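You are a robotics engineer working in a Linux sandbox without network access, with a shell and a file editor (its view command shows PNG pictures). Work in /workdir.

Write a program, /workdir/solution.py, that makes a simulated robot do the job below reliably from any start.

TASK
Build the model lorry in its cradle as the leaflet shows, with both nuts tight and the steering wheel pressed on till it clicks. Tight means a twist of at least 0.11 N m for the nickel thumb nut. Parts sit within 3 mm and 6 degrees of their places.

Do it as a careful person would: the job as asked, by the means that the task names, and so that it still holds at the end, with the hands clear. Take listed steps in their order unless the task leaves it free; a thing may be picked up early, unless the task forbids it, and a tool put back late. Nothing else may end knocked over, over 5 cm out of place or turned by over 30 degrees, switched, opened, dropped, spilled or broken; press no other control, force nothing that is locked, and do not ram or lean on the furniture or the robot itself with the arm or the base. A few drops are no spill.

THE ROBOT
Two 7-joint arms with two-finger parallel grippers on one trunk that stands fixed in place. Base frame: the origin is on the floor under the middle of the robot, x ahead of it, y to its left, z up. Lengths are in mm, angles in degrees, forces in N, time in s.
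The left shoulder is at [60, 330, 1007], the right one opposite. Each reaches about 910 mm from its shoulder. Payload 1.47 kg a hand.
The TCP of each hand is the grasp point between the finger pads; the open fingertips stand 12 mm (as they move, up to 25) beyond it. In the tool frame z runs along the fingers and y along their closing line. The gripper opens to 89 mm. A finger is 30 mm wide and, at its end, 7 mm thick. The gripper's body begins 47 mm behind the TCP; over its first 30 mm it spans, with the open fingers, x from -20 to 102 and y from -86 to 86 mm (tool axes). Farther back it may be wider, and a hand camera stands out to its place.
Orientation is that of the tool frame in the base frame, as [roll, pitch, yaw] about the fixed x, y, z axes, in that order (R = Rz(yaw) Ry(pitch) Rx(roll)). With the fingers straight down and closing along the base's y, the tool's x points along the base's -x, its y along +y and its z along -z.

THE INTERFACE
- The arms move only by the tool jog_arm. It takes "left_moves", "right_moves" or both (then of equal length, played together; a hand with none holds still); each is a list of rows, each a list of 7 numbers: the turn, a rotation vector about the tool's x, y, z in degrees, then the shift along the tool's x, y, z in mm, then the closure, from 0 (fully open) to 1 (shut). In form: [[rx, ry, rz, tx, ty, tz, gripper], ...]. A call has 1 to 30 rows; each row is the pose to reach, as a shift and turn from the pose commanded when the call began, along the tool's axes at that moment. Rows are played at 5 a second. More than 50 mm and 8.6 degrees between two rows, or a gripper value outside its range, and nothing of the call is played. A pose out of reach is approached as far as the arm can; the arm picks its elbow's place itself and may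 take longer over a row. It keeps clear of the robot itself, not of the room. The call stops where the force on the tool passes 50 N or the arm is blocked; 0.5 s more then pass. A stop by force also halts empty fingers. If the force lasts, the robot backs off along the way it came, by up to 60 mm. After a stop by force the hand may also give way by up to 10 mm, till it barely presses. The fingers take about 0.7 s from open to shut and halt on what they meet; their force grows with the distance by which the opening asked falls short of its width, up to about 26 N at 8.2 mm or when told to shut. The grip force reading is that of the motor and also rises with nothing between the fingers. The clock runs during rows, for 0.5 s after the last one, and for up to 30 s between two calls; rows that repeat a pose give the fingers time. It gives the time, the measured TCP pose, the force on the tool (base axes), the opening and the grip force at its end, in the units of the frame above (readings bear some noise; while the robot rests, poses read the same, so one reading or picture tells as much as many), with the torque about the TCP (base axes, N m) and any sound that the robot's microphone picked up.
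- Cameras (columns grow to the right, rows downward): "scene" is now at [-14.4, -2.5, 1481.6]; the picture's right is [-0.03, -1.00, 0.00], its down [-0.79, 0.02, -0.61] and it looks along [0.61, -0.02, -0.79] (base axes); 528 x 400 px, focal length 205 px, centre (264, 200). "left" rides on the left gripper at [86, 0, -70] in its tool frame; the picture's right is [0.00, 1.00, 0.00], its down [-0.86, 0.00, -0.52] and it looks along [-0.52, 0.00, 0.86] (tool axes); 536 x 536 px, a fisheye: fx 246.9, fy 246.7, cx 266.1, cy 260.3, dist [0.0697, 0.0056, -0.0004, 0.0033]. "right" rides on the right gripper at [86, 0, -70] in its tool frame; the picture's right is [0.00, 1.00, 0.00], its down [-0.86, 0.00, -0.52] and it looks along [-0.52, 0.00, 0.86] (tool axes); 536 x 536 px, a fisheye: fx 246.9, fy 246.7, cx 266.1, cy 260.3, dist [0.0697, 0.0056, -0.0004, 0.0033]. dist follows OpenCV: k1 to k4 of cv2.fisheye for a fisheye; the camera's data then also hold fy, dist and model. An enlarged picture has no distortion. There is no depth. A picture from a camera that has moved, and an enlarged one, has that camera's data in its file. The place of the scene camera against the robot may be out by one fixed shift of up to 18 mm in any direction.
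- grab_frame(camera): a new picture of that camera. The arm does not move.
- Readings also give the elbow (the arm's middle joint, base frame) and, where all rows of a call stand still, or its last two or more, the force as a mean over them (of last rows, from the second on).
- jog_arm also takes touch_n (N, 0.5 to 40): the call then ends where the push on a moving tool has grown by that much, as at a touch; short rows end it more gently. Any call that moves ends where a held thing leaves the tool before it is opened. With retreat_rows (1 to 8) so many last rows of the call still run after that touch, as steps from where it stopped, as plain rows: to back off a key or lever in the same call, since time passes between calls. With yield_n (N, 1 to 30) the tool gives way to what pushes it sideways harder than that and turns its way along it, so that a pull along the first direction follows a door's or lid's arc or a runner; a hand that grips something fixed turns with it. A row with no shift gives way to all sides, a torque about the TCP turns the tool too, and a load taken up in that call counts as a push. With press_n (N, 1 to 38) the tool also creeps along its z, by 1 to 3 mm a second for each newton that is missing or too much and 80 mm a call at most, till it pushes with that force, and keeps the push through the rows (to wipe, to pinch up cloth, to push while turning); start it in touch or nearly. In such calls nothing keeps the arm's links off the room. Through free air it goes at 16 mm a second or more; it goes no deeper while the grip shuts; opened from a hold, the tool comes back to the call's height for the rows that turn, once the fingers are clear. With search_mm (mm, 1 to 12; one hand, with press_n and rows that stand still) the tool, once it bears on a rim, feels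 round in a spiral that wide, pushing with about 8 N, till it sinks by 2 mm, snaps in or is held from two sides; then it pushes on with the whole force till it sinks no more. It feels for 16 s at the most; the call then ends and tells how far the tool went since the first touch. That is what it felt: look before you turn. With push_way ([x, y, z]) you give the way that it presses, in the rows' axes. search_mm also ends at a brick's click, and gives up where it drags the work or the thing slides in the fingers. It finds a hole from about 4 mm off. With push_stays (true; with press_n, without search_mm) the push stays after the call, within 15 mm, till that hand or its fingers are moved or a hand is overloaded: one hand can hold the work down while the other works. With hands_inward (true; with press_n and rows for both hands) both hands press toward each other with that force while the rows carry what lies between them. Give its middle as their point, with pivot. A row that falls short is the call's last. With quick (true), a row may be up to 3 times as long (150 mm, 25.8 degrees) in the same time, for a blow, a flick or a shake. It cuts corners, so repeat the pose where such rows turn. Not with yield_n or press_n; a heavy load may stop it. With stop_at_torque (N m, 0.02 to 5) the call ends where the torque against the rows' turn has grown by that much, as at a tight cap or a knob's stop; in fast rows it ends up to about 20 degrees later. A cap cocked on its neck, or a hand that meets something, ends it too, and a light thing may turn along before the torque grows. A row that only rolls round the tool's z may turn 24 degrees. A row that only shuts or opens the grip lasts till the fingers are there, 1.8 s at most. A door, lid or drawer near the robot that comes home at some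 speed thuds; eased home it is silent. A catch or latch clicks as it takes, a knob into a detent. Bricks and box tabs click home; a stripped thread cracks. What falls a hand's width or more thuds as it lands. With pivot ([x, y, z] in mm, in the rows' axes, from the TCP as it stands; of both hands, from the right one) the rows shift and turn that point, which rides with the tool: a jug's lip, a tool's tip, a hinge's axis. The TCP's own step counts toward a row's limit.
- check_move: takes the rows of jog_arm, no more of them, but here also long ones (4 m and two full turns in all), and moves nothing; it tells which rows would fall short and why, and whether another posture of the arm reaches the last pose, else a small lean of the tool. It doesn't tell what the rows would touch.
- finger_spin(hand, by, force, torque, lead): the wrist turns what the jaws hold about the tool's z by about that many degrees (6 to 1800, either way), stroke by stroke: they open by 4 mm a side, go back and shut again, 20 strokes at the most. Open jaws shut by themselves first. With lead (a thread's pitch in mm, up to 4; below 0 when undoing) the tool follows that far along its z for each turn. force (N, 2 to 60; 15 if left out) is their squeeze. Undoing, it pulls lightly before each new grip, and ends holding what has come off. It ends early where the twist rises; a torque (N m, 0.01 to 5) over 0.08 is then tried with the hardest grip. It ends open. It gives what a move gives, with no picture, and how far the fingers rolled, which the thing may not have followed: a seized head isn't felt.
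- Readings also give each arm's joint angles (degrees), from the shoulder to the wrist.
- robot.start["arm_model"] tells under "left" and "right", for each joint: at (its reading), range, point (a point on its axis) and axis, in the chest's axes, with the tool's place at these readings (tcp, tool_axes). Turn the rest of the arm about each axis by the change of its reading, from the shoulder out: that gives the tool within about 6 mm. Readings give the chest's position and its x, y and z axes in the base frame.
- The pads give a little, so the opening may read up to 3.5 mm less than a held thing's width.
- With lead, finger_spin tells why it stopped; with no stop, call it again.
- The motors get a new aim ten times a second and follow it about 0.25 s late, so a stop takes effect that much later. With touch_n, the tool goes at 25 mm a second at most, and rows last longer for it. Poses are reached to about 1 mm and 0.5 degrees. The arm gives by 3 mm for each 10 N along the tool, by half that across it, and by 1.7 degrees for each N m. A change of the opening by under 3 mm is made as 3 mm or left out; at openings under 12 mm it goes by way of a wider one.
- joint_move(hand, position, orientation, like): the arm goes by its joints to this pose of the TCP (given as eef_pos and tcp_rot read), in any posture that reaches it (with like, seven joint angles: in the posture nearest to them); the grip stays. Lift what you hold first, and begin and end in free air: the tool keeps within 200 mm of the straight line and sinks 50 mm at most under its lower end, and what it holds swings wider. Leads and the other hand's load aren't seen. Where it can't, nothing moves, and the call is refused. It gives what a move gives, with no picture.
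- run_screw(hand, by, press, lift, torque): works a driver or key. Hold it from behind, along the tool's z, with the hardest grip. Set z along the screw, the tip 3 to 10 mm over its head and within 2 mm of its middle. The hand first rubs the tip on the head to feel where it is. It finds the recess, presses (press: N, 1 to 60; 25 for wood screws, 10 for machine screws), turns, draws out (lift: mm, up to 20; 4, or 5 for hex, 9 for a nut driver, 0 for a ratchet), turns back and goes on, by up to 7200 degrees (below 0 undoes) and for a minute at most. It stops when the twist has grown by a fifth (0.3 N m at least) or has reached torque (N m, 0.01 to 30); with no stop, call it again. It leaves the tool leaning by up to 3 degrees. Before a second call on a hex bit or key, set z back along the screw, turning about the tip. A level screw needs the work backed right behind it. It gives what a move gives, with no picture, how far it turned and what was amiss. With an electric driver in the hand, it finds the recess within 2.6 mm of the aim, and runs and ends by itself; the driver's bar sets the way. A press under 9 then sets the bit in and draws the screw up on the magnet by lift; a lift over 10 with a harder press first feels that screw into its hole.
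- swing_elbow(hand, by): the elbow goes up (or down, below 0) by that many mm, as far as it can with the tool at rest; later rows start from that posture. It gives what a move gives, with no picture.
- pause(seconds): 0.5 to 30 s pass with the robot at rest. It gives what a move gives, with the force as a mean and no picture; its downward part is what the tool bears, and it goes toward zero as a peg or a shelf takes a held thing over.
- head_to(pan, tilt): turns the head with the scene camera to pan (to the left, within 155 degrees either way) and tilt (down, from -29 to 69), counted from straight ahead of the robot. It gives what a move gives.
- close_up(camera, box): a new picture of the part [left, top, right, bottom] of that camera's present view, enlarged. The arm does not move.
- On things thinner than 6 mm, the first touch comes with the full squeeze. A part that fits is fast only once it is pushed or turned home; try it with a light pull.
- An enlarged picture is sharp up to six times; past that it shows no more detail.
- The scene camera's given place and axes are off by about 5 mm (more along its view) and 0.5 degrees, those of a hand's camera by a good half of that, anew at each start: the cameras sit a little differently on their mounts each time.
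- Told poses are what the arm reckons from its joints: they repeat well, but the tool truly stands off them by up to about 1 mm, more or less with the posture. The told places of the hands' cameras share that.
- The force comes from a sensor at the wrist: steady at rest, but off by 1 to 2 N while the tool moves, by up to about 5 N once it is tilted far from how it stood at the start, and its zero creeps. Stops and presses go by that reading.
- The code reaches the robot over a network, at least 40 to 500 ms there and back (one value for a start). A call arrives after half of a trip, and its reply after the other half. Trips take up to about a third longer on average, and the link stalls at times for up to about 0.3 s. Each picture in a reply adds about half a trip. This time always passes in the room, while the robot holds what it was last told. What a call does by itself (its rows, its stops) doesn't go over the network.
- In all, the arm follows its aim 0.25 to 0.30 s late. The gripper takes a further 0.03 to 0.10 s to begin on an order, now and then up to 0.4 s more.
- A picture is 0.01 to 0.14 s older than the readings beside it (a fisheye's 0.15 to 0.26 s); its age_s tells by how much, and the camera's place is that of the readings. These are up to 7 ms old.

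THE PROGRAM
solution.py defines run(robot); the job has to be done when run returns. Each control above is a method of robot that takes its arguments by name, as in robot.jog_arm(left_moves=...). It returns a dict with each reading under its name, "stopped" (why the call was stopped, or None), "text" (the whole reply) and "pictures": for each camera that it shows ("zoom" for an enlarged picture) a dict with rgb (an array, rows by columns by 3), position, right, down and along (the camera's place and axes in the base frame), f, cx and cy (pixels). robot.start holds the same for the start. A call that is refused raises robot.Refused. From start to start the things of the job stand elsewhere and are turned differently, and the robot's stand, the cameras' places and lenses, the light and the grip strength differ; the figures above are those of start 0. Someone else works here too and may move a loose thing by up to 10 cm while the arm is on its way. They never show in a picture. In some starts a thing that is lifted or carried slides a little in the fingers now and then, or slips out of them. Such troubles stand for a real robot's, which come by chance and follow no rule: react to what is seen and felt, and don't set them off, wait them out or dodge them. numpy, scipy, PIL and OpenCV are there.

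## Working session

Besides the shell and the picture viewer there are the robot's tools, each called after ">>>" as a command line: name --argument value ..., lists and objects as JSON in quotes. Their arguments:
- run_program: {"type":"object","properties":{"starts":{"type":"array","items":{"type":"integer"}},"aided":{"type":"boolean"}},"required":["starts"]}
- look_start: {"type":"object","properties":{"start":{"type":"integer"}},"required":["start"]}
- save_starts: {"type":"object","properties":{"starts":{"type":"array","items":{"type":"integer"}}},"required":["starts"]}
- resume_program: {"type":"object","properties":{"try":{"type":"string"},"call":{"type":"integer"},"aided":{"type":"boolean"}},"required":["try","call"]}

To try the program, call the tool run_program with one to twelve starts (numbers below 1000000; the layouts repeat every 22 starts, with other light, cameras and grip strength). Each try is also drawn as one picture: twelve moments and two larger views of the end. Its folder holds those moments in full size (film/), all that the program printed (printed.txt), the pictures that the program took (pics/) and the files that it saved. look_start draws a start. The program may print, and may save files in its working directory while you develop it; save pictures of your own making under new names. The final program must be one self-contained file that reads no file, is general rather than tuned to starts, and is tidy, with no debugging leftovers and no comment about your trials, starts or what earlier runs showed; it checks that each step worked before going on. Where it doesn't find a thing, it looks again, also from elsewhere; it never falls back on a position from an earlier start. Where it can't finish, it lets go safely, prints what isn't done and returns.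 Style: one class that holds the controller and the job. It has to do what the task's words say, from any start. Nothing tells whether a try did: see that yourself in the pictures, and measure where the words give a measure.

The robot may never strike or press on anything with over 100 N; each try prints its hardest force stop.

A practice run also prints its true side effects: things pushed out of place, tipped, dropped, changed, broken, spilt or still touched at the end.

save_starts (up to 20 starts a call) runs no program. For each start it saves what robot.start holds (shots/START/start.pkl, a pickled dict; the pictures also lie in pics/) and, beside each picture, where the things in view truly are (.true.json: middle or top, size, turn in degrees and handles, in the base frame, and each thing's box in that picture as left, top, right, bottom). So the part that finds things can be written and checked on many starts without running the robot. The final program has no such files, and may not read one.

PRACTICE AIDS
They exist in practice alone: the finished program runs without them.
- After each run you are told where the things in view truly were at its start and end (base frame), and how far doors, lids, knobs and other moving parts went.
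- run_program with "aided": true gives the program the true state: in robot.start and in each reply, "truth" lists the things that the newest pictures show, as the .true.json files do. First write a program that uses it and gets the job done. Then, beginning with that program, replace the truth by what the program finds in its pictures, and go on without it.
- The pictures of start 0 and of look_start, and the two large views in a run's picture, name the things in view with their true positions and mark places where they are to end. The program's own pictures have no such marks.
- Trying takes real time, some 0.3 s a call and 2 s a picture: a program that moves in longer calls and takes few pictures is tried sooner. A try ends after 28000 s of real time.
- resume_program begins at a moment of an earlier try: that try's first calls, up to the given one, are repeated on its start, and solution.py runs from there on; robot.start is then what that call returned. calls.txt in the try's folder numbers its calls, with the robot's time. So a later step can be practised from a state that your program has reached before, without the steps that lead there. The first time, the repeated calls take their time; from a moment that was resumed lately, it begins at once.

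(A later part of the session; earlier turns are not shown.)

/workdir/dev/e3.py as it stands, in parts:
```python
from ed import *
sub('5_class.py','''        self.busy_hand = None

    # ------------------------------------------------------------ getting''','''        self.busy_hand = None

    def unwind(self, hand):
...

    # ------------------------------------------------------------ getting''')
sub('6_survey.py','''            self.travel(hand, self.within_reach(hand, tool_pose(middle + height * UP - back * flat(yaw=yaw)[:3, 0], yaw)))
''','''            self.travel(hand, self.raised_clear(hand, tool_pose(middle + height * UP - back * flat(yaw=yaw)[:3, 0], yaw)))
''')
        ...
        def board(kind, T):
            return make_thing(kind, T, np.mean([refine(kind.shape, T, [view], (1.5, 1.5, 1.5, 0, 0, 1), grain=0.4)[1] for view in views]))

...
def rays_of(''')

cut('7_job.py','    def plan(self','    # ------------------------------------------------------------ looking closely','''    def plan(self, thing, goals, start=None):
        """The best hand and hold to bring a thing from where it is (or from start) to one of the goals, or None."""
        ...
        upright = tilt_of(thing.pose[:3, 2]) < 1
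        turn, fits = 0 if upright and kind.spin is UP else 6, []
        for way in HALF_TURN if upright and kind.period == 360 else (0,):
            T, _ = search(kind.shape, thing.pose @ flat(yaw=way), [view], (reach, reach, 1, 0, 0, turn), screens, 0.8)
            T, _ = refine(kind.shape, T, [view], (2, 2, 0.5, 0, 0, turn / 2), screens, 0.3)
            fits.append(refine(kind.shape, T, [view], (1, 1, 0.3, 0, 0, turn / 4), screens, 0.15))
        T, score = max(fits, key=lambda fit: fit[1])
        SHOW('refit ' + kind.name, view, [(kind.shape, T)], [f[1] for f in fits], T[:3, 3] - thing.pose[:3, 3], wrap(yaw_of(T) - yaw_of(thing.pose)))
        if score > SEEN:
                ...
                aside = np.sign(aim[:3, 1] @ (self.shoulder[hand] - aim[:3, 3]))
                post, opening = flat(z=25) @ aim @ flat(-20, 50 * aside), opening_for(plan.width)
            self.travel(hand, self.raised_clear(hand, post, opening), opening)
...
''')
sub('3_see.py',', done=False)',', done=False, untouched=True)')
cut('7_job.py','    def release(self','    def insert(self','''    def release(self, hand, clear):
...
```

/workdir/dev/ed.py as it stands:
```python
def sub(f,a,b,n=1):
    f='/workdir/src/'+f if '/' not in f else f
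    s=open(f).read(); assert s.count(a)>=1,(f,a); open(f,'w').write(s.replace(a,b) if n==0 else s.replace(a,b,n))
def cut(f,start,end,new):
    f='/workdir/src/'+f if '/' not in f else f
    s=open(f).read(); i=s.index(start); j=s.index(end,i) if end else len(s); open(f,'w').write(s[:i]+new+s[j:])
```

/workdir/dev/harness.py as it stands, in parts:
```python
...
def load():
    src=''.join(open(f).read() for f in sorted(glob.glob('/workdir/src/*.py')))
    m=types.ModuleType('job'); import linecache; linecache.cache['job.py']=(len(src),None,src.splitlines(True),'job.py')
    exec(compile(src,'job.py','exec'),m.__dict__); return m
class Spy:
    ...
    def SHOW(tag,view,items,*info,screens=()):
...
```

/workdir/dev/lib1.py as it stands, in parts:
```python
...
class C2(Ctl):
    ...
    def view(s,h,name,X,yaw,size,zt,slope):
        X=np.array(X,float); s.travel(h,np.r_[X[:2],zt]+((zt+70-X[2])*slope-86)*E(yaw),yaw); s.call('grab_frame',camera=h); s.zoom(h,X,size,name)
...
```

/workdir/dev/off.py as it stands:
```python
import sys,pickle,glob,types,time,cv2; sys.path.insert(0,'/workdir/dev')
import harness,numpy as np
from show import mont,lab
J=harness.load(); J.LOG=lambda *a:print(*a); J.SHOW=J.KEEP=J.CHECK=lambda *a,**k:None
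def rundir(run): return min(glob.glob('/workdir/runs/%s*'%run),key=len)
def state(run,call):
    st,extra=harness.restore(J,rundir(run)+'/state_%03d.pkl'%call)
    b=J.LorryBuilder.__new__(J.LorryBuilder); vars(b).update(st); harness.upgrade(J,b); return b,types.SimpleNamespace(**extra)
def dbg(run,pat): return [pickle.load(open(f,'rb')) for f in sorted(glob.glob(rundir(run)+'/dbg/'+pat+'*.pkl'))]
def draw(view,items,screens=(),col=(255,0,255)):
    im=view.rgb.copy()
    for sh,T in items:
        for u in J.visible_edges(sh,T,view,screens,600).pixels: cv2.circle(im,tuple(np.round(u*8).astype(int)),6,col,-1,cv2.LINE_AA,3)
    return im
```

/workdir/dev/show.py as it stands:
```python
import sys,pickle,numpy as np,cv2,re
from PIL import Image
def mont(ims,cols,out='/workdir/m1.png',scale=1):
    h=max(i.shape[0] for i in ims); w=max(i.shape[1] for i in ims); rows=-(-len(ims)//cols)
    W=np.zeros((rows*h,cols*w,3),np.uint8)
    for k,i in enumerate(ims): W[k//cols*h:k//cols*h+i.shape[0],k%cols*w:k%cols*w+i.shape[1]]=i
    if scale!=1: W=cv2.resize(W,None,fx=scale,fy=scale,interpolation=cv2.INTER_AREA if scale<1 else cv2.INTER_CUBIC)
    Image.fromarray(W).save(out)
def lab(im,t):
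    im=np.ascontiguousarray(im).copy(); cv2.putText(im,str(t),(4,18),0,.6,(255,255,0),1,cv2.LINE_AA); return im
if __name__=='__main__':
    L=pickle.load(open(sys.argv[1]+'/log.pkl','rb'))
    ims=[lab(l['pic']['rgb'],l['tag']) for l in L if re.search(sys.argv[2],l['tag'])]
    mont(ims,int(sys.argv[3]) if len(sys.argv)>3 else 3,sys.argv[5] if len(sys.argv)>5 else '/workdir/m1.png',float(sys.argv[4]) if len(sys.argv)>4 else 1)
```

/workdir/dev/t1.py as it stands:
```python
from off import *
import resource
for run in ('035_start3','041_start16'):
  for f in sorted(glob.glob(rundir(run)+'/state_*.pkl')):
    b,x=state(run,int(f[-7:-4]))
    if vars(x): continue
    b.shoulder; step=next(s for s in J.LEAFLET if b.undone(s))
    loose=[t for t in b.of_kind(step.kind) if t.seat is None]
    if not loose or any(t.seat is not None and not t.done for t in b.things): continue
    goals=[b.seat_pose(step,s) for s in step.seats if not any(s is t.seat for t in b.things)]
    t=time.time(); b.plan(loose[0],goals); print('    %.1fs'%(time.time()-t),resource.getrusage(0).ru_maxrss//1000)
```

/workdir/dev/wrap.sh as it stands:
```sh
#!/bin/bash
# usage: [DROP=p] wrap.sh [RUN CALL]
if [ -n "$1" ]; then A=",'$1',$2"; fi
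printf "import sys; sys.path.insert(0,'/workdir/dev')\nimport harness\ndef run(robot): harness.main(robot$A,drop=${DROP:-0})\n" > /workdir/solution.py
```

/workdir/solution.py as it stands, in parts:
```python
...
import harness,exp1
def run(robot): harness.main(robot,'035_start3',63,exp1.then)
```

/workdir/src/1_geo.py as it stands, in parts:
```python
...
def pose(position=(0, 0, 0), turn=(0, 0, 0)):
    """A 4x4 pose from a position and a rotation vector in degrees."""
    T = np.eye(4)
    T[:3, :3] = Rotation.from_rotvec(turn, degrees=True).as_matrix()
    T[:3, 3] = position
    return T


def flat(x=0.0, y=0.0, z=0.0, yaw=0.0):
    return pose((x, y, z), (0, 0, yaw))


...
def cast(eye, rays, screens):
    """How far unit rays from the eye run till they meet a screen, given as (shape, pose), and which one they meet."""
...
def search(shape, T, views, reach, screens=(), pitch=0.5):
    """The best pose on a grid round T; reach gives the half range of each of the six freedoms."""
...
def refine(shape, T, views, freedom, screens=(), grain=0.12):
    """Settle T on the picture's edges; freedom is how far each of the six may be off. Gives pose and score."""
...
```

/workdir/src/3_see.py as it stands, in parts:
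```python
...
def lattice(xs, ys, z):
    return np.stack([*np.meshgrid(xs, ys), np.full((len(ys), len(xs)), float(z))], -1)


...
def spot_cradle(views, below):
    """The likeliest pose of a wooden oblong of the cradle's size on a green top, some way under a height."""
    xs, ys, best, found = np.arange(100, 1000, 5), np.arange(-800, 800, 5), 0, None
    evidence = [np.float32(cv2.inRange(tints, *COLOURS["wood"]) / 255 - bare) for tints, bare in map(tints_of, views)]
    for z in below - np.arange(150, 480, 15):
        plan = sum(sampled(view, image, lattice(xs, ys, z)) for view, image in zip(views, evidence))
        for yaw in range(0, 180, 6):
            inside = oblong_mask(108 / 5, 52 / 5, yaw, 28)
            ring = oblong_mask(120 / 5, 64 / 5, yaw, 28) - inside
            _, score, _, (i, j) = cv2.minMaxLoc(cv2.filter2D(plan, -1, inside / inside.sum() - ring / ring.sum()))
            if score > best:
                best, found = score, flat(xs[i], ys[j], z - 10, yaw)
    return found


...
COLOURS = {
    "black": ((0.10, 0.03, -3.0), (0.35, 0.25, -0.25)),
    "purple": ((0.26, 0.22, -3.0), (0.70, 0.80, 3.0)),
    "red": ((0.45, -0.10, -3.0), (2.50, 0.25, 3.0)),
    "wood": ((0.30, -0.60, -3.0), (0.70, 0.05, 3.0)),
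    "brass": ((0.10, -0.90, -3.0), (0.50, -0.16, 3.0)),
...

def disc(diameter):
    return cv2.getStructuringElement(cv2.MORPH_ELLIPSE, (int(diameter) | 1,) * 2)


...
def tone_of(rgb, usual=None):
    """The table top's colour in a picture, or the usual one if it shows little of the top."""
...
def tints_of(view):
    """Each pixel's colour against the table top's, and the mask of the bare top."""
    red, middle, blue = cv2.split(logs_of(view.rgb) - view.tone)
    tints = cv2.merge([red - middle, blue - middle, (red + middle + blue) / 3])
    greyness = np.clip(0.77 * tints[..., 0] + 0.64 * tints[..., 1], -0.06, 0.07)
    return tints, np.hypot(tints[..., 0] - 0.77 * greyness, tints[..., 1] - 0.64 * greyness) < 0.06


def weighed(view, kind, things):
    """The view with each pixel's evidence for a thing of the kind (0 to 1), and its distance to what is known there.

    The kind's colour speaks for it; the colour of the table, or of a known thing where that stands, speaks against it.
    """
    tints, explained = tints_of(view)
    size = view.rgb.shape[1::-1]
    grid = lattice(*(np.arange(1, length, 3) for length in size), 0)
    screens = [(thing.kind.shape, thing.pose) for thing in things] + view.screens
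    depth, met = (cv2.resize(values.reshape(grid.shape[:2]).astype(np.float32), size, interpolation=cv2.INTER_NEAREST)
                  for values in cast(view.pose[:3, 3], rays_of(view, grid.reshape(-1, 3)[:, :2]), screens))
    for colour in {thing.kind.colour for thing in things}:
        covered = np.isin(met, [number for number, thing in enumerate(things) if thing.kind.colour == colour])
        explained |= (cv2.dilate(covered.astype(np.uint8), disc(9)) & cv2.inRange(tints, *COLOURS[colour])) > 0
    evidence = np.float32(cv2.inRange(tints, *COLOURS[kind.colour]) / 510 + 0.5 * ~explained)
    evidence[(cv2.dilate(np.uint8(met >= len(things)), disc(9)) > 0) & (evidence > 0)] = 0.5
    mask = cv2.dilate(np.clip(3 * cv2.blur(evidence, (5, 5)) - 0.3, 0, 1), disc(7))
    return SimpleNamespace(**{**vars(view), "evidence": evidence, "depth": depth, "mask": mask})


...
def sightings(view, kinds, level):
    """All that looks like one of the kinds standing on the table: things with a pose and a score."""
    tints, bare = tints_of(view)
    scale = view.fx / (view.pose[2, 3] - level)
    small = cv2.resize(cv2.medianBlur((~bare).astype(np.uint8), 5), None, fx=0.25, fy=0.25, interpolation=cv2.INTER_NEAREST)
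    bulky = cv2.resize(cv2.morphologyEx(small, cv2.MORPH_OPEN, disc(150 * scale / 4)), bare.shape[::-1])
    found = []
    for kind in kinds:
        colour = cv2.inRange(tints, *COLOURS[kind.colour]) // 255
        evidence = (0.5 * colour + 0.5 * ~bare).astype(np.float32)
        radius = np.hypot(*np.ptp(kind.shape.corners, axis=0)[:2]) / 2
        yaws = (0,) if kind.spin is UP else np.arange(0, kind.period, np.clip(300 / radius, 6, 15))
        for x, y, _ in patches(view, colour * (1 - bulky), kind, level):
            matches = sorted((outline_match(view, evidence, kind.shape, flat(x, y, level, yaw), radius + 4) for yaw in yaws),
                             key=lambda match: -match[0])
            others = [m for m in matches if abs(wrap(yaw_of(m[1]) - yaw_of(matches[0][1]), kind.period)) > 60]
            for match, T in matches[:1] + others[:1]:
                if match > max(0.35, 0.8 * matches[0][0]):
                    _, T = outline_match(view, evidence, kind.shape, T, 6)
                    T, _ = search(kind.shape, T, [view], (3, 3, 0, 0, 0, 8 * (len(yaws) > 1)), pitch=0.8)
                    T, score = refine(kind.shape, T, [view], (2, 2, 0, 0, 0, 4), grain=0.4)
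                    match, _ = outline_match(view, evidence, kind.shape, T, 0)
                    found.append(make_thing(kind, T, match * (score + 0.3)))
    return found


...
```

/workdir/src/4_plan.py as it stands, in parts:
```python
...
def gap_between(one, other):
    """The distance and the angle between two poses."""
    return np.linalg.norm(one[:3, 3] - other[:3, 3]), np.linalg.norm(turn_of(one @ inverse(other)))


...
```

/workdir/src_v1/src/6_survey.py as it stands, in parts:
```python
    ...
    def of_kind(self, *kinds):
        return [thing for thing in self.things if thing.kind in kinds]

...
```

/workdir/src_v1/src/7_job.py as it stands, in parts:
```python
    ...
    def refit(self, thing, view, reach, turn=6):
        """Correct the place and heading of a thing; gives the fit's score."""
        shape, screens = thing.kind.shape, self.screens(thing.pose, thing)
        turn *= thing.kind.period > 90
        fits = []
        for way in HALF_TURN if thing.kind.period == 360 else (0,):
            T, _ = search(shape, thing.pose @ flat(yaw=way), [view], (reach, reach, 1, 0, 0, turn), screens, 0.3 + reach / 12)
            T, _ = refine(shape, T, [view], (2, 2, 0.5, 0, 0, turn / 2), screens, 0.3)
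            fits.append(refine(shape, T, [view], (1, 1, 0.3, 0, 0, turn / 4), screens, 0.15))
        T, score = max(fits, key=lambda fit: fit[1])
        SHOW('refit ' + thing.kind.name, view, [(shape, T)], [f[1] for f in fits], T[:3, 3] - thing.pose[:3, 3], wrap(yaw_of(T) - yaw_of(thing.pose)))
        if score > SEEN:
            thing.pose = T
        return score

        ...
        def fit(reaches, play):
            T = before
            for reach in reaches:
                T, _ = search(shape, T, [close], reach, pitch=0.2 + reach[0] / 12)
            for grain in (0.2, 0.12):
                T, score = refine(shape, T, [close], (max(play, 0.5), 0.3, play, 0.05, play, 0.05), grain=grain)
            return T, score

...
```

```bash
cd /workdir/dev; python3 - <<'E'
s=open('e3.py').read()
s=s.replace("""sub('5_class.py','''        self.busy_hand = None

    # ------------------------------------------------------------ getting''','''        self.busy_hand = None
""","""sub('5_class.py','''bearing))
        self.busy_hand = None
''','''bearing))
        self.busy_hand = None
""").replace("""*rest])

    # ------------------------------------------------------------ getting''')""","""*rest])
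''')""")
open('e3.py','w').write(s)
E
python3 e3.py; python3 t1.py | sed 's/array//g; s/  */ /g' | paste - - | cut -c1-200
```

```text
plan wheel set ('right', 'c2.6 w4', 'tip', ([ 0. , 0. , 12.22]), ([-22.93, -0. , 0. ]), ([-0.05, -0. , 0. ]), 'goal 0 room 20.0')	 1.2s 164
plan wheel set ('right', 'c2.0 w4', 'tip', ([ 0. , 0. , 12.22]), ([10.28, -0. , -0. ]), ([ 0.04, -0. , 0. ]), 'goal 0 room 20.0')	 0.2s 164
plan wheel set ('right', 'c2.0 w4', 'tip', ([ 0. , 0. , 12.22]), ([10.28, -0. , -0. ]), ([-0.14, -0. , 0. ]), 'goal 0 room 20.0')	 0.2s 164
plan chassis ('right', 'c3.5 w44', 'tip', ([14., -0., 16.]), ([-80.44, -0. , -0. ]), ([-90.09, -0. , 0. ]), 'goal 0 room 20.0')	 2.8s 238
plan load bed ('right', 'c5.6 w58', 'tip', ([0., 0., 5.]), ([-60.15, -0. , -0. ]), ([89.84, -0. , 0. ]), 'goal 0 room 20.0')	 0.4s 238
plan nut ('right', 'c6.1 w19', 'tip', ([-8., 0., 6.]), ([-30.02, -0. , 0. ]), ([44.53, -0. , 0. ]), 'goal 0 room 4.1')	 1.1s 238
plan nut ('right', 'c6.4 w19', 'tip', ([-10., 0., 7.]), ([29.98, 0. , 0. ]), ([45.44, -0. , 0. ]), 'goal 0 room 3.4')	 0.8s 238
plan end board ('right', 'c2.9 w1', 'tip', ([ 0., 0., 21.]), ([94.73, -0. , 0. ]), ([-0.34, -0. , 0. ]), 'goal 1 room 13.3')	 0.8s 238
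plan end board ('right', 'c2.7 w1', 'tip', ([ 0., 0., 21.]), ([-85.27, 0. , -0. ]), ([-0.14, -0. , 0. ]), 'goal 0 room 13.3')	 0.2s 238
plan side board ('right', 'c2.1 w1', 'tip', ([-0., 0., 8.]), ([-85.27, 0. , -0. ]), ([-90.01, -0. , 0. ]), 'goal 0 room 12.3')	 2.0s 251
plan side board ('right', 'c1.8 w1', 'tip', ([-0., 0., 8.]), ([-85.27, 0. , -0. ]), ([-90.1, -0. , 0. ]), 'goal 0 room 12.3')	 0.1s 251
plan seat ('right', 'c4.2 w32', 'tip', ([8. , 0. , 5.17]), ([11.33, -0. , 0. ]), ([89.97, -0. , 0. ]), 'goal 0 room 5.8')	 0.2s 251
plan bonnet ('right', 'c1.9 w32', 'tip', ([-0. , -0. , 15.7]), ([70.87, -0. , -0. ]), ([-90.15, -0. , 0. ]), 'goal 0 room 20.0')	 0.7s 251
plan radiator ('right', 'c4.4 w36', 'tip', ([12. , -0. , 8.9]), ([122.53, -0. , -0. ]), ([-90.25, -0. , 0. ]), 'goal 0 room 10.9')	 0.6s 251
plan steering wheel ('right', 'c7.7 w19', 'tip', ([ 4. , -0. , 2.1]), ([-74.96, 0. , -0. ]), ([89.69, -0. , 0. ]), 'goal 0 room 14.3')	 0.2s 251
plan cab ('right', 'c2.9 w48', 'tip', ([ 0., 0., 49.]), ([30.05, -0. , -0. ]), ([89.69, -0. , 0. ]), 'goal 0 room 6.3')	 1.2s 251
plan roof ('right', 'c4.4 w44', 'tip', ([-0. , -0. , 4.15]), ([26.12, 0. , -0. ]), ([-0.23, -0. , 0. ]), 'goal 0 room 20.0')	 0.2s 251
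plan wheel set ('right', 'c2.2 w4', 'tip', ([ 0. , 2. , 12.22]), ([166., 0., 0.]), ([44.89, -0. , 0. ]), 'goal 0 room 20.0')	 0.3s 251
plan wheel set ('left', 'c2.7 w4', 'tip', ([ 0. , 0. , 12.22]), ([91.13, 0. , 0. ]), ([44.88, -0. , 0. ]), 'goal 0 room 20.0')	 0.6s 251
plan wheel set ('left', 'c2.7 w4', 'tip', ([ 0. , 0. , 12.22]), ([91.13, 0. , 0. ]), ([44.86, -0. , 0. ]), 'goal 0 room 20.0')	 0.4s 251
plan chassis ('left', 'c3.6 w44', 'tip', ([14., -0., 16.]), ([-46.86, -0. , -0. ]), ([-45.01, -0. , 0. ]), 'goal 0 room 15.3')	 0.1s 251
plan load bed ('right', 'c6.7 w58', 'tip', ([0., 0., 5.]), ([-38.15, 0. , -0. ]), ([-44.99, 0. , 0. ]), 'goal 0 room 20.0')	 0.1s 251
plan nut ('left', 'c4.9 w19', 'tip', ([0., 0., 6.]), ([14.97, -0. , -0. ]), ([74.72, -0. , 0. ]), 'goal 0 room 20.0')	 0.9s 251
plan nut ('right', 'c5.5 w19', 'tip', ([0., 0., 6.]), ([-59.97, -0. , -0. ]), ([75.6, -0. , 0. ]), 'goal 0 room 20.0')	 0.5s 251
plan end board ('left', 'c10.4 w1', 'tip', ([-2.94, -0. , 24.91]), ([-17.52, 30. , 0. ]), ([44.42, 30. , 0. ]), 'goal 0 room 9.7')	 1.0s 251
plan end board ('left', 'c10.2 w1', 'tip', ([-2.94, -0. , 24.91]), ([-17.52, 30. , 0. ]), ([44.64, 30. , 0. ]), 'goal 0 room 9.7')	 0.6s 251
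plan side board ('right', 'c8.8 w1', 'tip', ([ 7.44, -0. , 5.26]), ([-17.52, 20. , 0. ]), ([-45.4, 20. , 0. ]), 'goal 1 room 11.2')	 0.8s 251
plan side board ('right', 'c9.6 w1', 'tip', ([ 7.44, -0. , 5.26]), ([-17.52, 20. , 0. ]), ([-45.54, 20. , 0. ]), 'goal 0 room 11.2')	 0.7s 251
plan side board ('right', 'c9.7 w1', 'tip', ([6.7, 0. , 5.6]), ([-16.93, 30. , 0. ]), ([-43.65, 30. , 0. ]), 'goal 0 room 6.4')	 0.7s 251
plan seat ('right', 'c4.5 w32', 'tip', ([10. , 0. , 5.17]), ([-59.01, 0. , 0. ]), ([134.87, -0. , 0. ]), 'goal 0 room 4.9')	 0.2s 251
plan bonnet ('left', 'c2.7 w32', 'tip', ([-0. , -0. , 15.7]), ([-11.45, -0. , 0. ]), ([-44.3, -0. , 0. ]), 'goal 0 room 8.2')	 0.2s 251
plan radiator ('left', 'c4.2 w36', 'tip', ([12. , -0. , 5.9]), ([-120.72, 0. , 0. ]), ([-44.31, -0. , 0. ]), 'goal 0 room 20.0')	 0.3s 251
plan steering wheel ('left', 'c7.9 w19', 'tip', ([-4. , 0. , 2.1]), ([-30.02, -0. , 0. ]), ([-44.31, -0. , 0. ]), 'goal 0 room 5.9')	 0.2s 251
plan cab ('left', 'c2.2 w48', 'tip', ([ 0., 0., 51.]), ([62.26, -0. , 0. ]), ([-44.53, -0. , 0. ]), 'goal 0 room 20.0')	 0.1s 251
plan roof ('left', 'c4.5 w44', 'tip', ([-0. , -0. , 5.15]), ([1.6, 0. , 0. ]), ([45.53, -0. , 0. ]), 'goal 0 room 20.0')	 0.1s 251
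```

```bash
cd /workdir/dev; cat > t1.py <<'E'
from off import *
import re,os
ims=[]; J.LOG=lambda *a:None
for run in ('041_start8','041_start16','035_start3','035_start9','035_start0','036_start5','041_start7'):
  states=sorted(int(f[-7:-4]) for f in glob.glob(rundir(run)+'/state_*.pkl')); out=[]
  for f in sorted(glob.glob(rundir(run)+'/dbg/*refit*.pkl')):
    n=int(os.path.basename(f)[:3]); name=os.path.basename(f)[10:-4].replace('_',' ')
    b,x=state(run,max(s for s in states if s<=n)); v,Ts=pickle.load(open(f,'rb')); v.mask=None; v.tone=J.tone_of(v.rgb,b.lens['right'].tone)
    c=[t for t in b.things if t.kind.name==name]
    if not c: continue
    th=min(c,key=lambda t:J.gap_between(t.pose,Ts[0])[0]); s=b.refit(th,v); d=J.gap_between(th.pose,Ts[0])
    if d[0]>0.4 or s<0.45:
        out.append('%d %s %.2f d%.1f'%(n,name,s,d[0])); w=J.weighed(v,th.kind,[t for t in b.things if t is not th])
        ims+=[lab(draw(v,[(th.kind.shape,th.pose)]),run[4:]+' %d'%n),np.repeat(np.uint8(255*w.evidence)[...,None],3,2)]
    else: out.append('%.2f'%s)
  print(run,*out)
mont(ims[:24],6,scale=0.5)
E
python3 t1.py
```

```text
041_start8 0.70 0.73 107 wheel set 0.00 d141.2 0.72 0.68 0.77 0.70 203 nut 0.60 d1.8 0.49 342 end board 0.24 d7.4 487 end board 0.25 d4.4
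041_start16 0.75 0.73 0.70 0.73 0.66 187 nut 0.57 d2.1 0.52 319 end board 0.54 d2.0 338 end board 0.34 d0.4 366 side board 0.50 d1.8 385 side board 0.41 d6.8 616 side board 0.56 d9.5 687 seat 0.81 d0.7 0.75 0.87 749 steering wheel 0.74 d0.9 776 cab 0.82 d0.6 0.71
035_start3 0.66 88 wheel set 0.65 d0.4 0.66 0.71 0.65 0.48 251 nut 0.55 d0.9 315 end board 0.20 d1.1 339 end board 0.33 d2.1 359 side board 0.15 d2.7 380 side board 0.13 d2.5 400 seat 0.82 d0.7 0.83 0.88 466 steering wheel 0.75 d1.9 0.79 0.75 0.79
035_start9 0.71 0.77 0.76 0.79 0.71 0.57 0.60 310 end board 0.17 d1.6 331 end board 0.15 d2.5 352 side board 0.27 d2.4 376 side board 0.19 d2.2 0.79 0.83 437 radiator 0.87 d1.4 459 steering wheel 0.78 d0.9 0.79 0.73
035_start0 0.67 0.72 0.72 0.74 0.74 0.49 0.56 317 end board 0.19 d1.2 338 end board 0.25 d1.1 359 side board 0.13 d1.3 380 side board 0.10 d1.0 0.78 0.80 560 radiator 0.86 d1.4 0.74 605 cab 0.75 d0.6 0.75
036_start5 0.73 0.71 0.73 0.83 0.73 0.48 229 nut 0.61 d0.9 292 end board 0.18 d2.3 313 end board 0.27 d2.6 343 side board 0.24 d3.8 366 side board 0.22 d3.8 0.79 0.87 0.76 0.87 477 steering wheel 0.87 d0.9 0.82 0.81
041_start7 0.64 93 wheel set 0.67 d0.4 0.68 0.68 0.71 183 nut 0.47 d1.9 252 nut 0.59 d0.9 315 end board 0.33 d2.3 335 end board 0.00 d0.0 342 end board 0.00 d179.5 349 end board 0.00 d1.1 356 end board 0.60 d2.6
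```

View /workdir/m1.png

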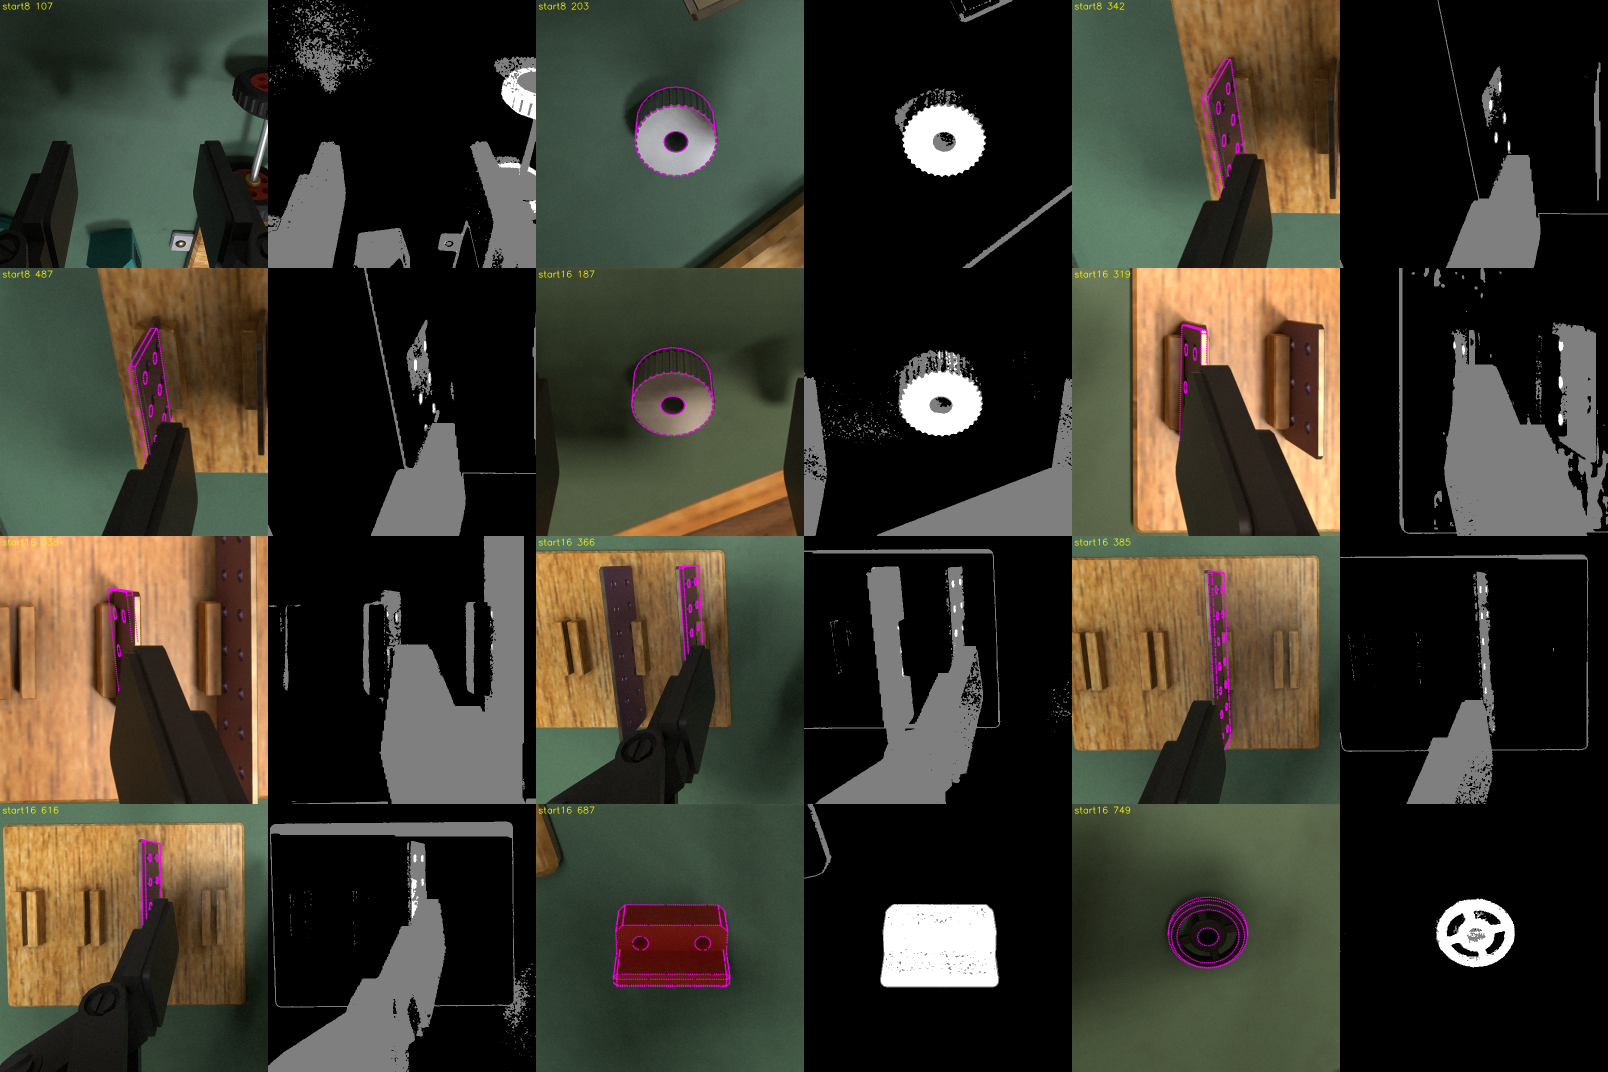

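```bash
cd /workdir/dev; cat > t1.py <<'E'
from off import *
import re,os
ims=[]; J.LOG=lambda *a:None
for run in ('041_start8','041_start16','035_start3','035_start9','035_start0','036_start5','041_start7','031_start12'):
  if not glob.glob(rundir(run)+'/state_*.pkl'): continue
  states=sorted(int(f[-7:-4]) for f in glob.glob(rundir(run)+'/state_*.pkl'))
  P=[np.zeros((300,400,3),np.float32) for _ in range(2)]
  for f in sorted(glob.glob(rundir(run)+'/dbg/*refit*board.pkl'))[:4]:
    n=int(os.path.basename(f)[:3])
    try: b,x=state(run,max(s for s in states if s<=n))
    except Exception as e: print(run,e); break
    v,Ts=pickle.load(open(f,'rb')); v.mask=None; v.tone=J.tone_of(v.rgb,b.lens['right'].tone)
    th=[t for t in b.things if t.kind in J.BOARDS and t.seat is None]+b.of_kind(J.HOLDER)
    g=J.lattice(np.arange(536),np.arange(536),0).reshape(-1,3)[:,:2]
    d,m=J.cast(v.pose[:3,3],J.rays_of(v,g),[(t.kind.shape,t.pose) for t in th]+v.screens); m=m.reshape(536,536)
    tints,_=J.tints_of(v)
    for ch,mask in ((0,(m>=0)&(m<len(th)-1)),(1,m==len(th)-1)):
        t=tints[cv2.erode(np.uint8(mask),J.disc(13))>0]
        for p,(k,lo,hi) in zip(P,((0,0,1),(2,-2,2))):
            h=np.histogram2d(-t[:,1],t[:,k],(300,400),((-.6,.6),(lo,hi)))[0]; p[...,ch]+=h/max(len(t),1)
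  for p,box in zip(P,(1,0)):
    im=np.uint8(np.clip(cv2.GaussianBlur(p,(0,0),1.5)*8000,0,1)**.5*255)
    if box:
      for c in ('wood','purple'):
        (a,b_,_),(c_,d,_)=J.COLOURS[c]; cv2.rectangle(im,(int(a*400),int((.6-b_)*250)),(int(c_*400),int((.6-d)*250)),(90,90,255),1)
    ims.append(lab(im,run[4:]))
mont(ims,4)
E
python3 t1.py
```

```text
(no output)
```

View /workdir/m1.png

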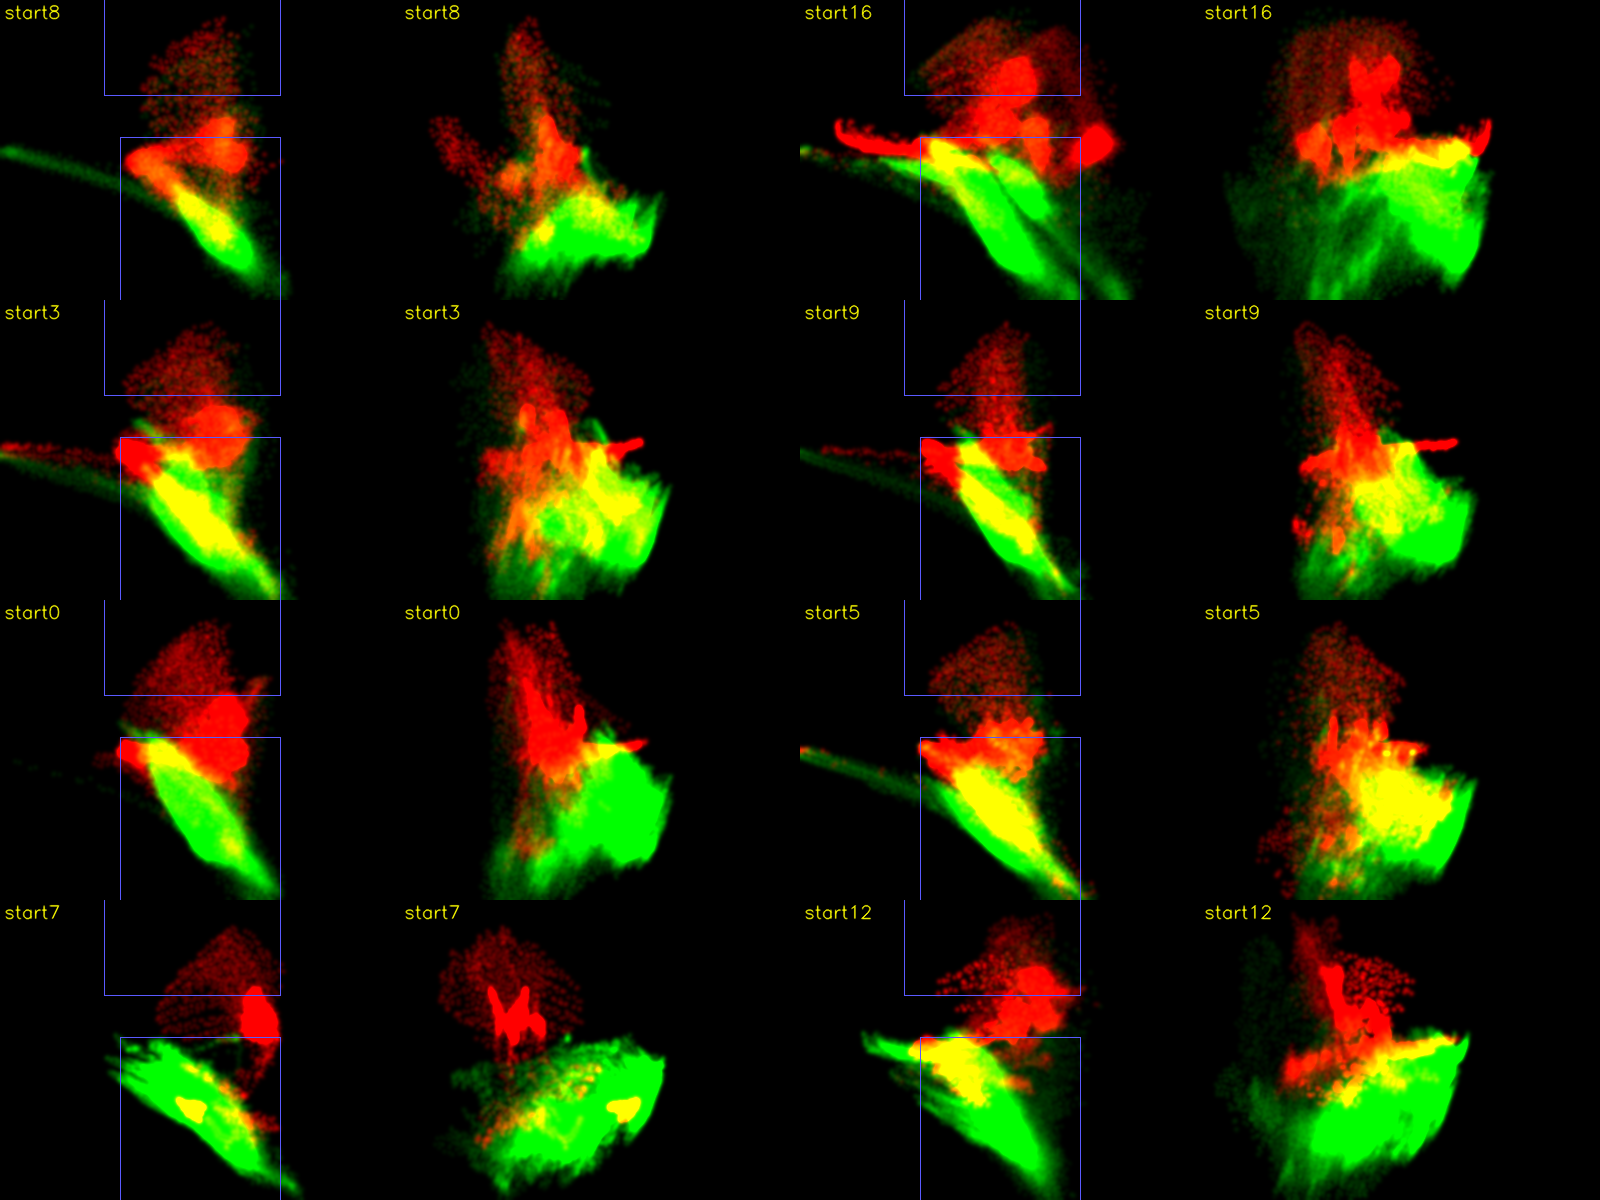

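```bash
cd /workdir/dev; python3 - <<'E'
from ed import *
sub('3_see.py','''def disc(''','''def coloured(tints, colour):
    """The mask of a colour. Purple paint is glossy, and turns brown where it mirrors wood."""
    mask = cv2.inRange(tints, *COLOURS[colour]) // 255
    mirroring = (tints @ np.float32((1, 0.6, -0.08)) > 0.52) & (tints[..., 0] < 0.85) & (tints[..., 1] > -0.1)
    return mask | mirroring if colour == "purple" else mask & ~mirroring if colour == "wood" else mask


def disc(''')
sub('3_see.py','cv2.inRange(tints, *COLOURS["wood"]) / 255 - bare','np.float32(coloured(tints, "wood")) - bare')
sub('3_see.py','[np.float32(np.float32(coloured(tints, "wood")) - bare)','[np.float32(coloured(tints, "wood")) - bare')
sub('3_see.py','cv2.inRange(tints, *COLOURS[colour])) > 0','coloured(tints, colour)) > 0')
sub('3_see.py','np.float32(cv2.inRange(tints, *COLOURS[kind.colour]) / 510 + 0.5 * ~explained)','np.float32(0.5 * coloured(tints, kind.colour) + 0.5 * ~explained)')
sub('3_see.py','colour = cv2.inRange(tints, *COLOURS[kind.colour]) // 255','colour = coloured(tints, kind.colour)')
sub('3_see.py','''- 0.3, 0, 1), disc(7))''','''- 0.5, 0, 1), disc(view.fx / 28))''')
sub('7_job.py','(reach, reach, 1, 0, 0, turn), screens, 0.8)','(reach, reach, 0, 0, 0, turn), screens, 0.8)')
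sub('7_job.py','(2, 2, 0.5, 0, 0, turn / 2)','(2, 2, 0.3, 0, 0, turn / 2)')
E
cat > t1.py <<'E'
from off import *
import re,os
ims=[]; J.LOG=lambda *a:None
for run in ('041_start8','041_start16','035_start3','035_start9','035_start0','036_start5','041_start7'):
  states=sorted(int(f[-7:-4]) for f in glob.glob(rundir(run)+'/state_*.pkl')); out=[]
  for f in sorted(glob.glob(rundir(run)+'/dbg/*refit*board.pkl')):
    n=int(os.path.basename(f)[:3]); name=os.path.basename(f)[10:-4].replace('_',' ')
    b,x=state(run,max(s for s in states if s<=n)); v,Ts=pickle.load(open(f,'rb')); v.mask=None; v.tone=J.tone_of(v.rgb,b.lens['right'].tone)
    c=[t for t in b.things if t.kind.name==name]
    if not c: continue
    th=min(c,key=lambda t:J.gap_between(t.pose,Ts[0])[0]); p0=th.pose; s=b.refit(th,v); d=J.gap_between(th.pose,Ts[0])
    out.append('%d %.2f d%.1f p%.1f |'%(n,s,d[0],J.gap_between(th.pose,p0)[0])); w=J.weighed(v,th.kind,[t for t in b.things if t is not th])
    if s<0.45 or d[0]>1: ims+=[lab(draw(v,[(th.kind.shape,th.pose)]),run[4:]+' %d'%n),np.uint8(255*np.dstack([w.evidence,w.evidence,w.mask]))]
  print(run,*out)
mont(ims[:24],6,scale=0.5)
E
python3 t1.py
```

```text
041_start8 342 0.79 d9.0 p1.9 | 487 0.44 d0.2 p4.5 |
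041_start16 319 0.79 d0.0 p2.0 | 338 0.87 d0.8 p1.8 | 366 0.79 d0.8 p2.5 | 385 0.76 d6.5 p2.1 | 616 0.55 d0.8 p5.8 |
035_start3 315 0.82 d0.9 p1.2 | 339 0.79 d0.9 p2.1 | 359 0.29 d2.7 p0.0 | 380 0.77 d0.8 p2.3 |
035_start9 310 0.84 d0.9 p0.9 | 331 0.80 d0.9 p2.2 | 352 0.81 d0.8 p2.3 | 376 0.71 d0.0 p2.3 |
035_start0 317 0.83 d1.0 p0.4 | 338 0.77 d0.0 p1.0 | 359 0.36 d1.3 p2.1 | 380 0.83 d0.8 p0.5 |
036_start5 292 0.84 d0.9 p2.0 | 313 0.83 d0.9 p2.5 | 343 0.76 d0.8 p3.7 | 366 0.76 d0.8 p3.6 |
041_start7 315 0.71 d1.0 p1.9 | 335 0.00 d0.0 p0.0 | 342 0.00 d179.5 p0.0 | 349 0.00 d1.1 p0.0 | 356 0.62 d0.0 p5.5 |
```

View /workdir/m1.png

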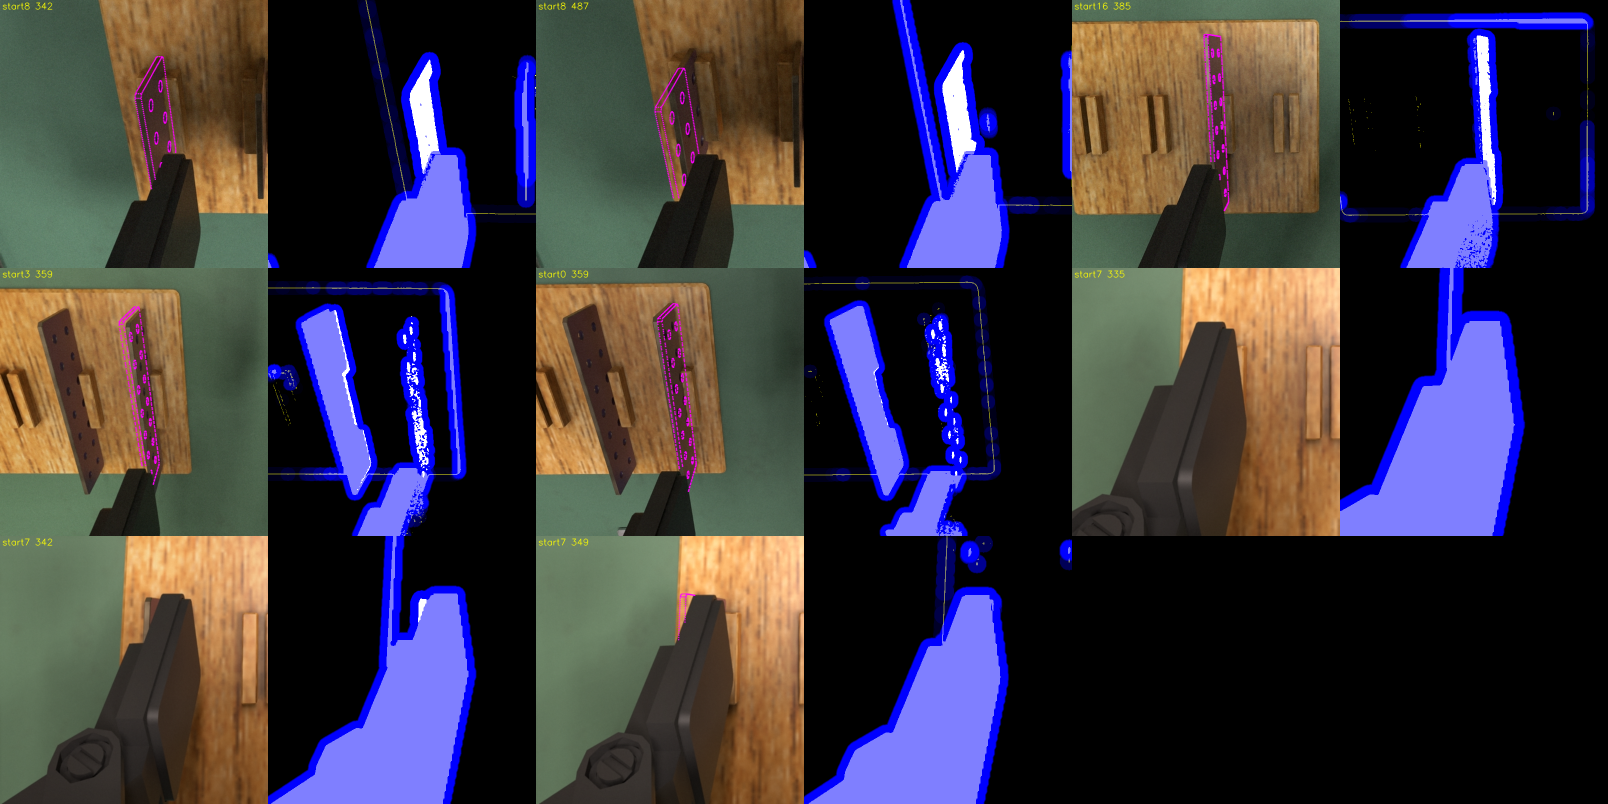

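```bash
cd /workdir/dev; python3 - <<'E'
from ed import *
sub('3_see.py','np.clip(3 * cv2.blur(evidence, (5, 5)) - 0.5, 0, 1)','np.clip(3 * cv2.blur(evidence, (5, 5)) - 0.3, 0.3, 1)')
cut('7_job.py','''        turn, fits = 0 if upright''','''        T, score = max(fits, key=lambda fit: fit[1])
        SHOW('refit''','''        turn, fits = 0 if upright and kind.spin is UP else 6, []
        guesses = [search(kind.shape, thing.pose @ flat(yaw=way), [view], (reach, reach, 0, 0, 0, turn), screens, 0.8)[0]
                   for way in (HALF_TURN if upright and kind.period == 360 else (0,))]
        for T in (thing.pose, *guesses):
            T, _ = refine(kind.shape, T, [view], (2, 2, 0.3, 0, 0, turn / 2), screens, 0.35)
            fits.append(refine(kind.shape, T, [view], (1, 1, 0.3, 0, 0, turn / 4), screens, 0.15))
''')
sub('7_job.py','flat(-20, 50 * aside)','flat(-20, 60 * aside)')
E
python3 t1.py; cd ..; DROP=0.95 dev/wrap.sh 035_start3 63; cat solution.py
```

```text
041_start8 342 0.79 d9.0 p1.8 | 487 0.57 d6.4 p2.1 |
041_start16 319 0.84 d0.6 p2.3 | 338 0.87 d0.8 p1.8 | 366 0.79 d0.8 p2.5 | 385 0.76 d6.5 p2.1 | 616 0.57 d9.3 p3.4 |
035_start3 315 0.82 d0.9 p1.2 | 339 0.79 d0.9 p2.1 | 359 0.66 d0.8 p2.6 | 380 0.77 d0.8 p2.3 |
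035_start9 310 0.84 d0.9 p0.9 | 331 0.80 d0.9 p2.2 | 352 0.81 d0.8 p2.3 | 376 0.77 d0.0 p2.2 |
035_start0 317 0.83 d1.0 p0.4 | 338 0.77 d0.0 p1.0 | 359 0.64 d0.8 p1.2 | 380 0.83 d0.8 p0.5 |
036_start5 292 0.84 d0.9 p2.0 | 313 0.83 d0.9 p2.5 | 343 0.77 d0.8 p3.7 | 366 0.77 d0.8 p3.6 |
041_start7 315 0.73 d0.8 p1.4 | 335 0.00 d0.0 p0.0 | 342 0.00 d179.5 p0.0 | 349 0.51 d0.9 p1.0 | 356 0.63 d0.0 p5.5 |
import sys; sys.path.insert(0,'/workdir/dev')
import harness
def run(robot): harness.main(robot,'035_start3',63,drop=0.95)
```

>>> resume_program --try "035_start3" --call 63 --aided true

```text
start 3: the program ran to its end; ended at 369 s after 145 calls; force stops 0; side effects: none; picture: runs/044_start3/film.png
truly, at the start (base frame, mm): wheel set middle [365.0, -68.0, 759.0], turned -89.0 degrees; wheel set middle [418.0, -138.0, 759.0], turned -113.0 degrees; wheel set middle [373.0, -219.0, 759.0], turned -80.0 degrees; lorry chassis middle [388.0, -400.0, 767.0], turned -80.0 degrees; brass radiator middle [635.0, -195.0, 757.0], turned -57.0 degrees; teal bonnet middle [546.0, -153.0, 755.0], turned -109.0 degrees; red seat middle [641.0, -97.0, 753.0], turned -169.0 degrees; cream cab middle [700.0, -121.0, 769.0], turned 29.0 degrees; teal cab roof middle [564.0, -51.0, 747.0], turned -64.0 degrees; load bed middle [394.0, -647.0, 753.0], turned -60.0 degrees; side board middle [488.0, -646.0, 758.0], turned -85.0 degrees; side board middle [524.0, -643.0, 758.0], turned -85.0 degrees; end board middle [560.0, -640.0, 758.0], turned -85.0 degrees; end board middle [595.0, -637.0, 758.0], turned -85.0 degrees; steering wheel middle [502.0, -78.0, 744.0], turned 3.0 degrees; nickel thumb nut middle [457.0, -316.0, 745.0], turned -17.0 degrees
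truly, at the end (base frame, mm): wheel set middle [532.0, -425.0, 769.0], turned 90.0 degrees; wheel set middle [532.0, -287.0, 769.0], turned -90.0 degrees; wheel set middle [532.0, -381.0, 769.0], turned -90.0 degrees; lorry chassis middle [388.0, -400.0, 767.0], turned -80.0 degrees; brass radiator middle [635.0, -195.0, 757.0], turned -57.0 degrees; teal bonnet middle [546.0, -153.0, 755.0], turned -109.0 degrees; red seat middle [641.0, -97.0, 753.0], turned -169.0 degrees; cream cab middle [700.0, -121.0, 769.0], turned 29.0 degrees; teal cab roof middle [564.0, -51.0, 747.0], turned -64.0 degrees; load bed middle [394.0, -647.0, 753.0], turned -60.0 degrees; side board middle [488.0, -646.0, 758.0], turned -85.0 degrees; side board middle [524.0, -643.0, 758.0], turned -85.0 degrees; end board middle [560.0, -640.0, 758.0], turned -85.0 degrees; end board middle [595.0, -637.0, 758.0], turned -85.0 degrees; steering wheel middle [502.0, -78.0, 744.0], turned 3.0 degrees; nickel thumb nut middle [457.0, -316.0, 745.0], turned -17.0 degrees
Setback: the wheel set slipped out of the fingers.
Setback: the wheel set slipped out of the fingers.
Setback: the wheel set slipped out of the fingers.
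EXC MemoryError((33107234, 15433107), dtype('uint8'))
```

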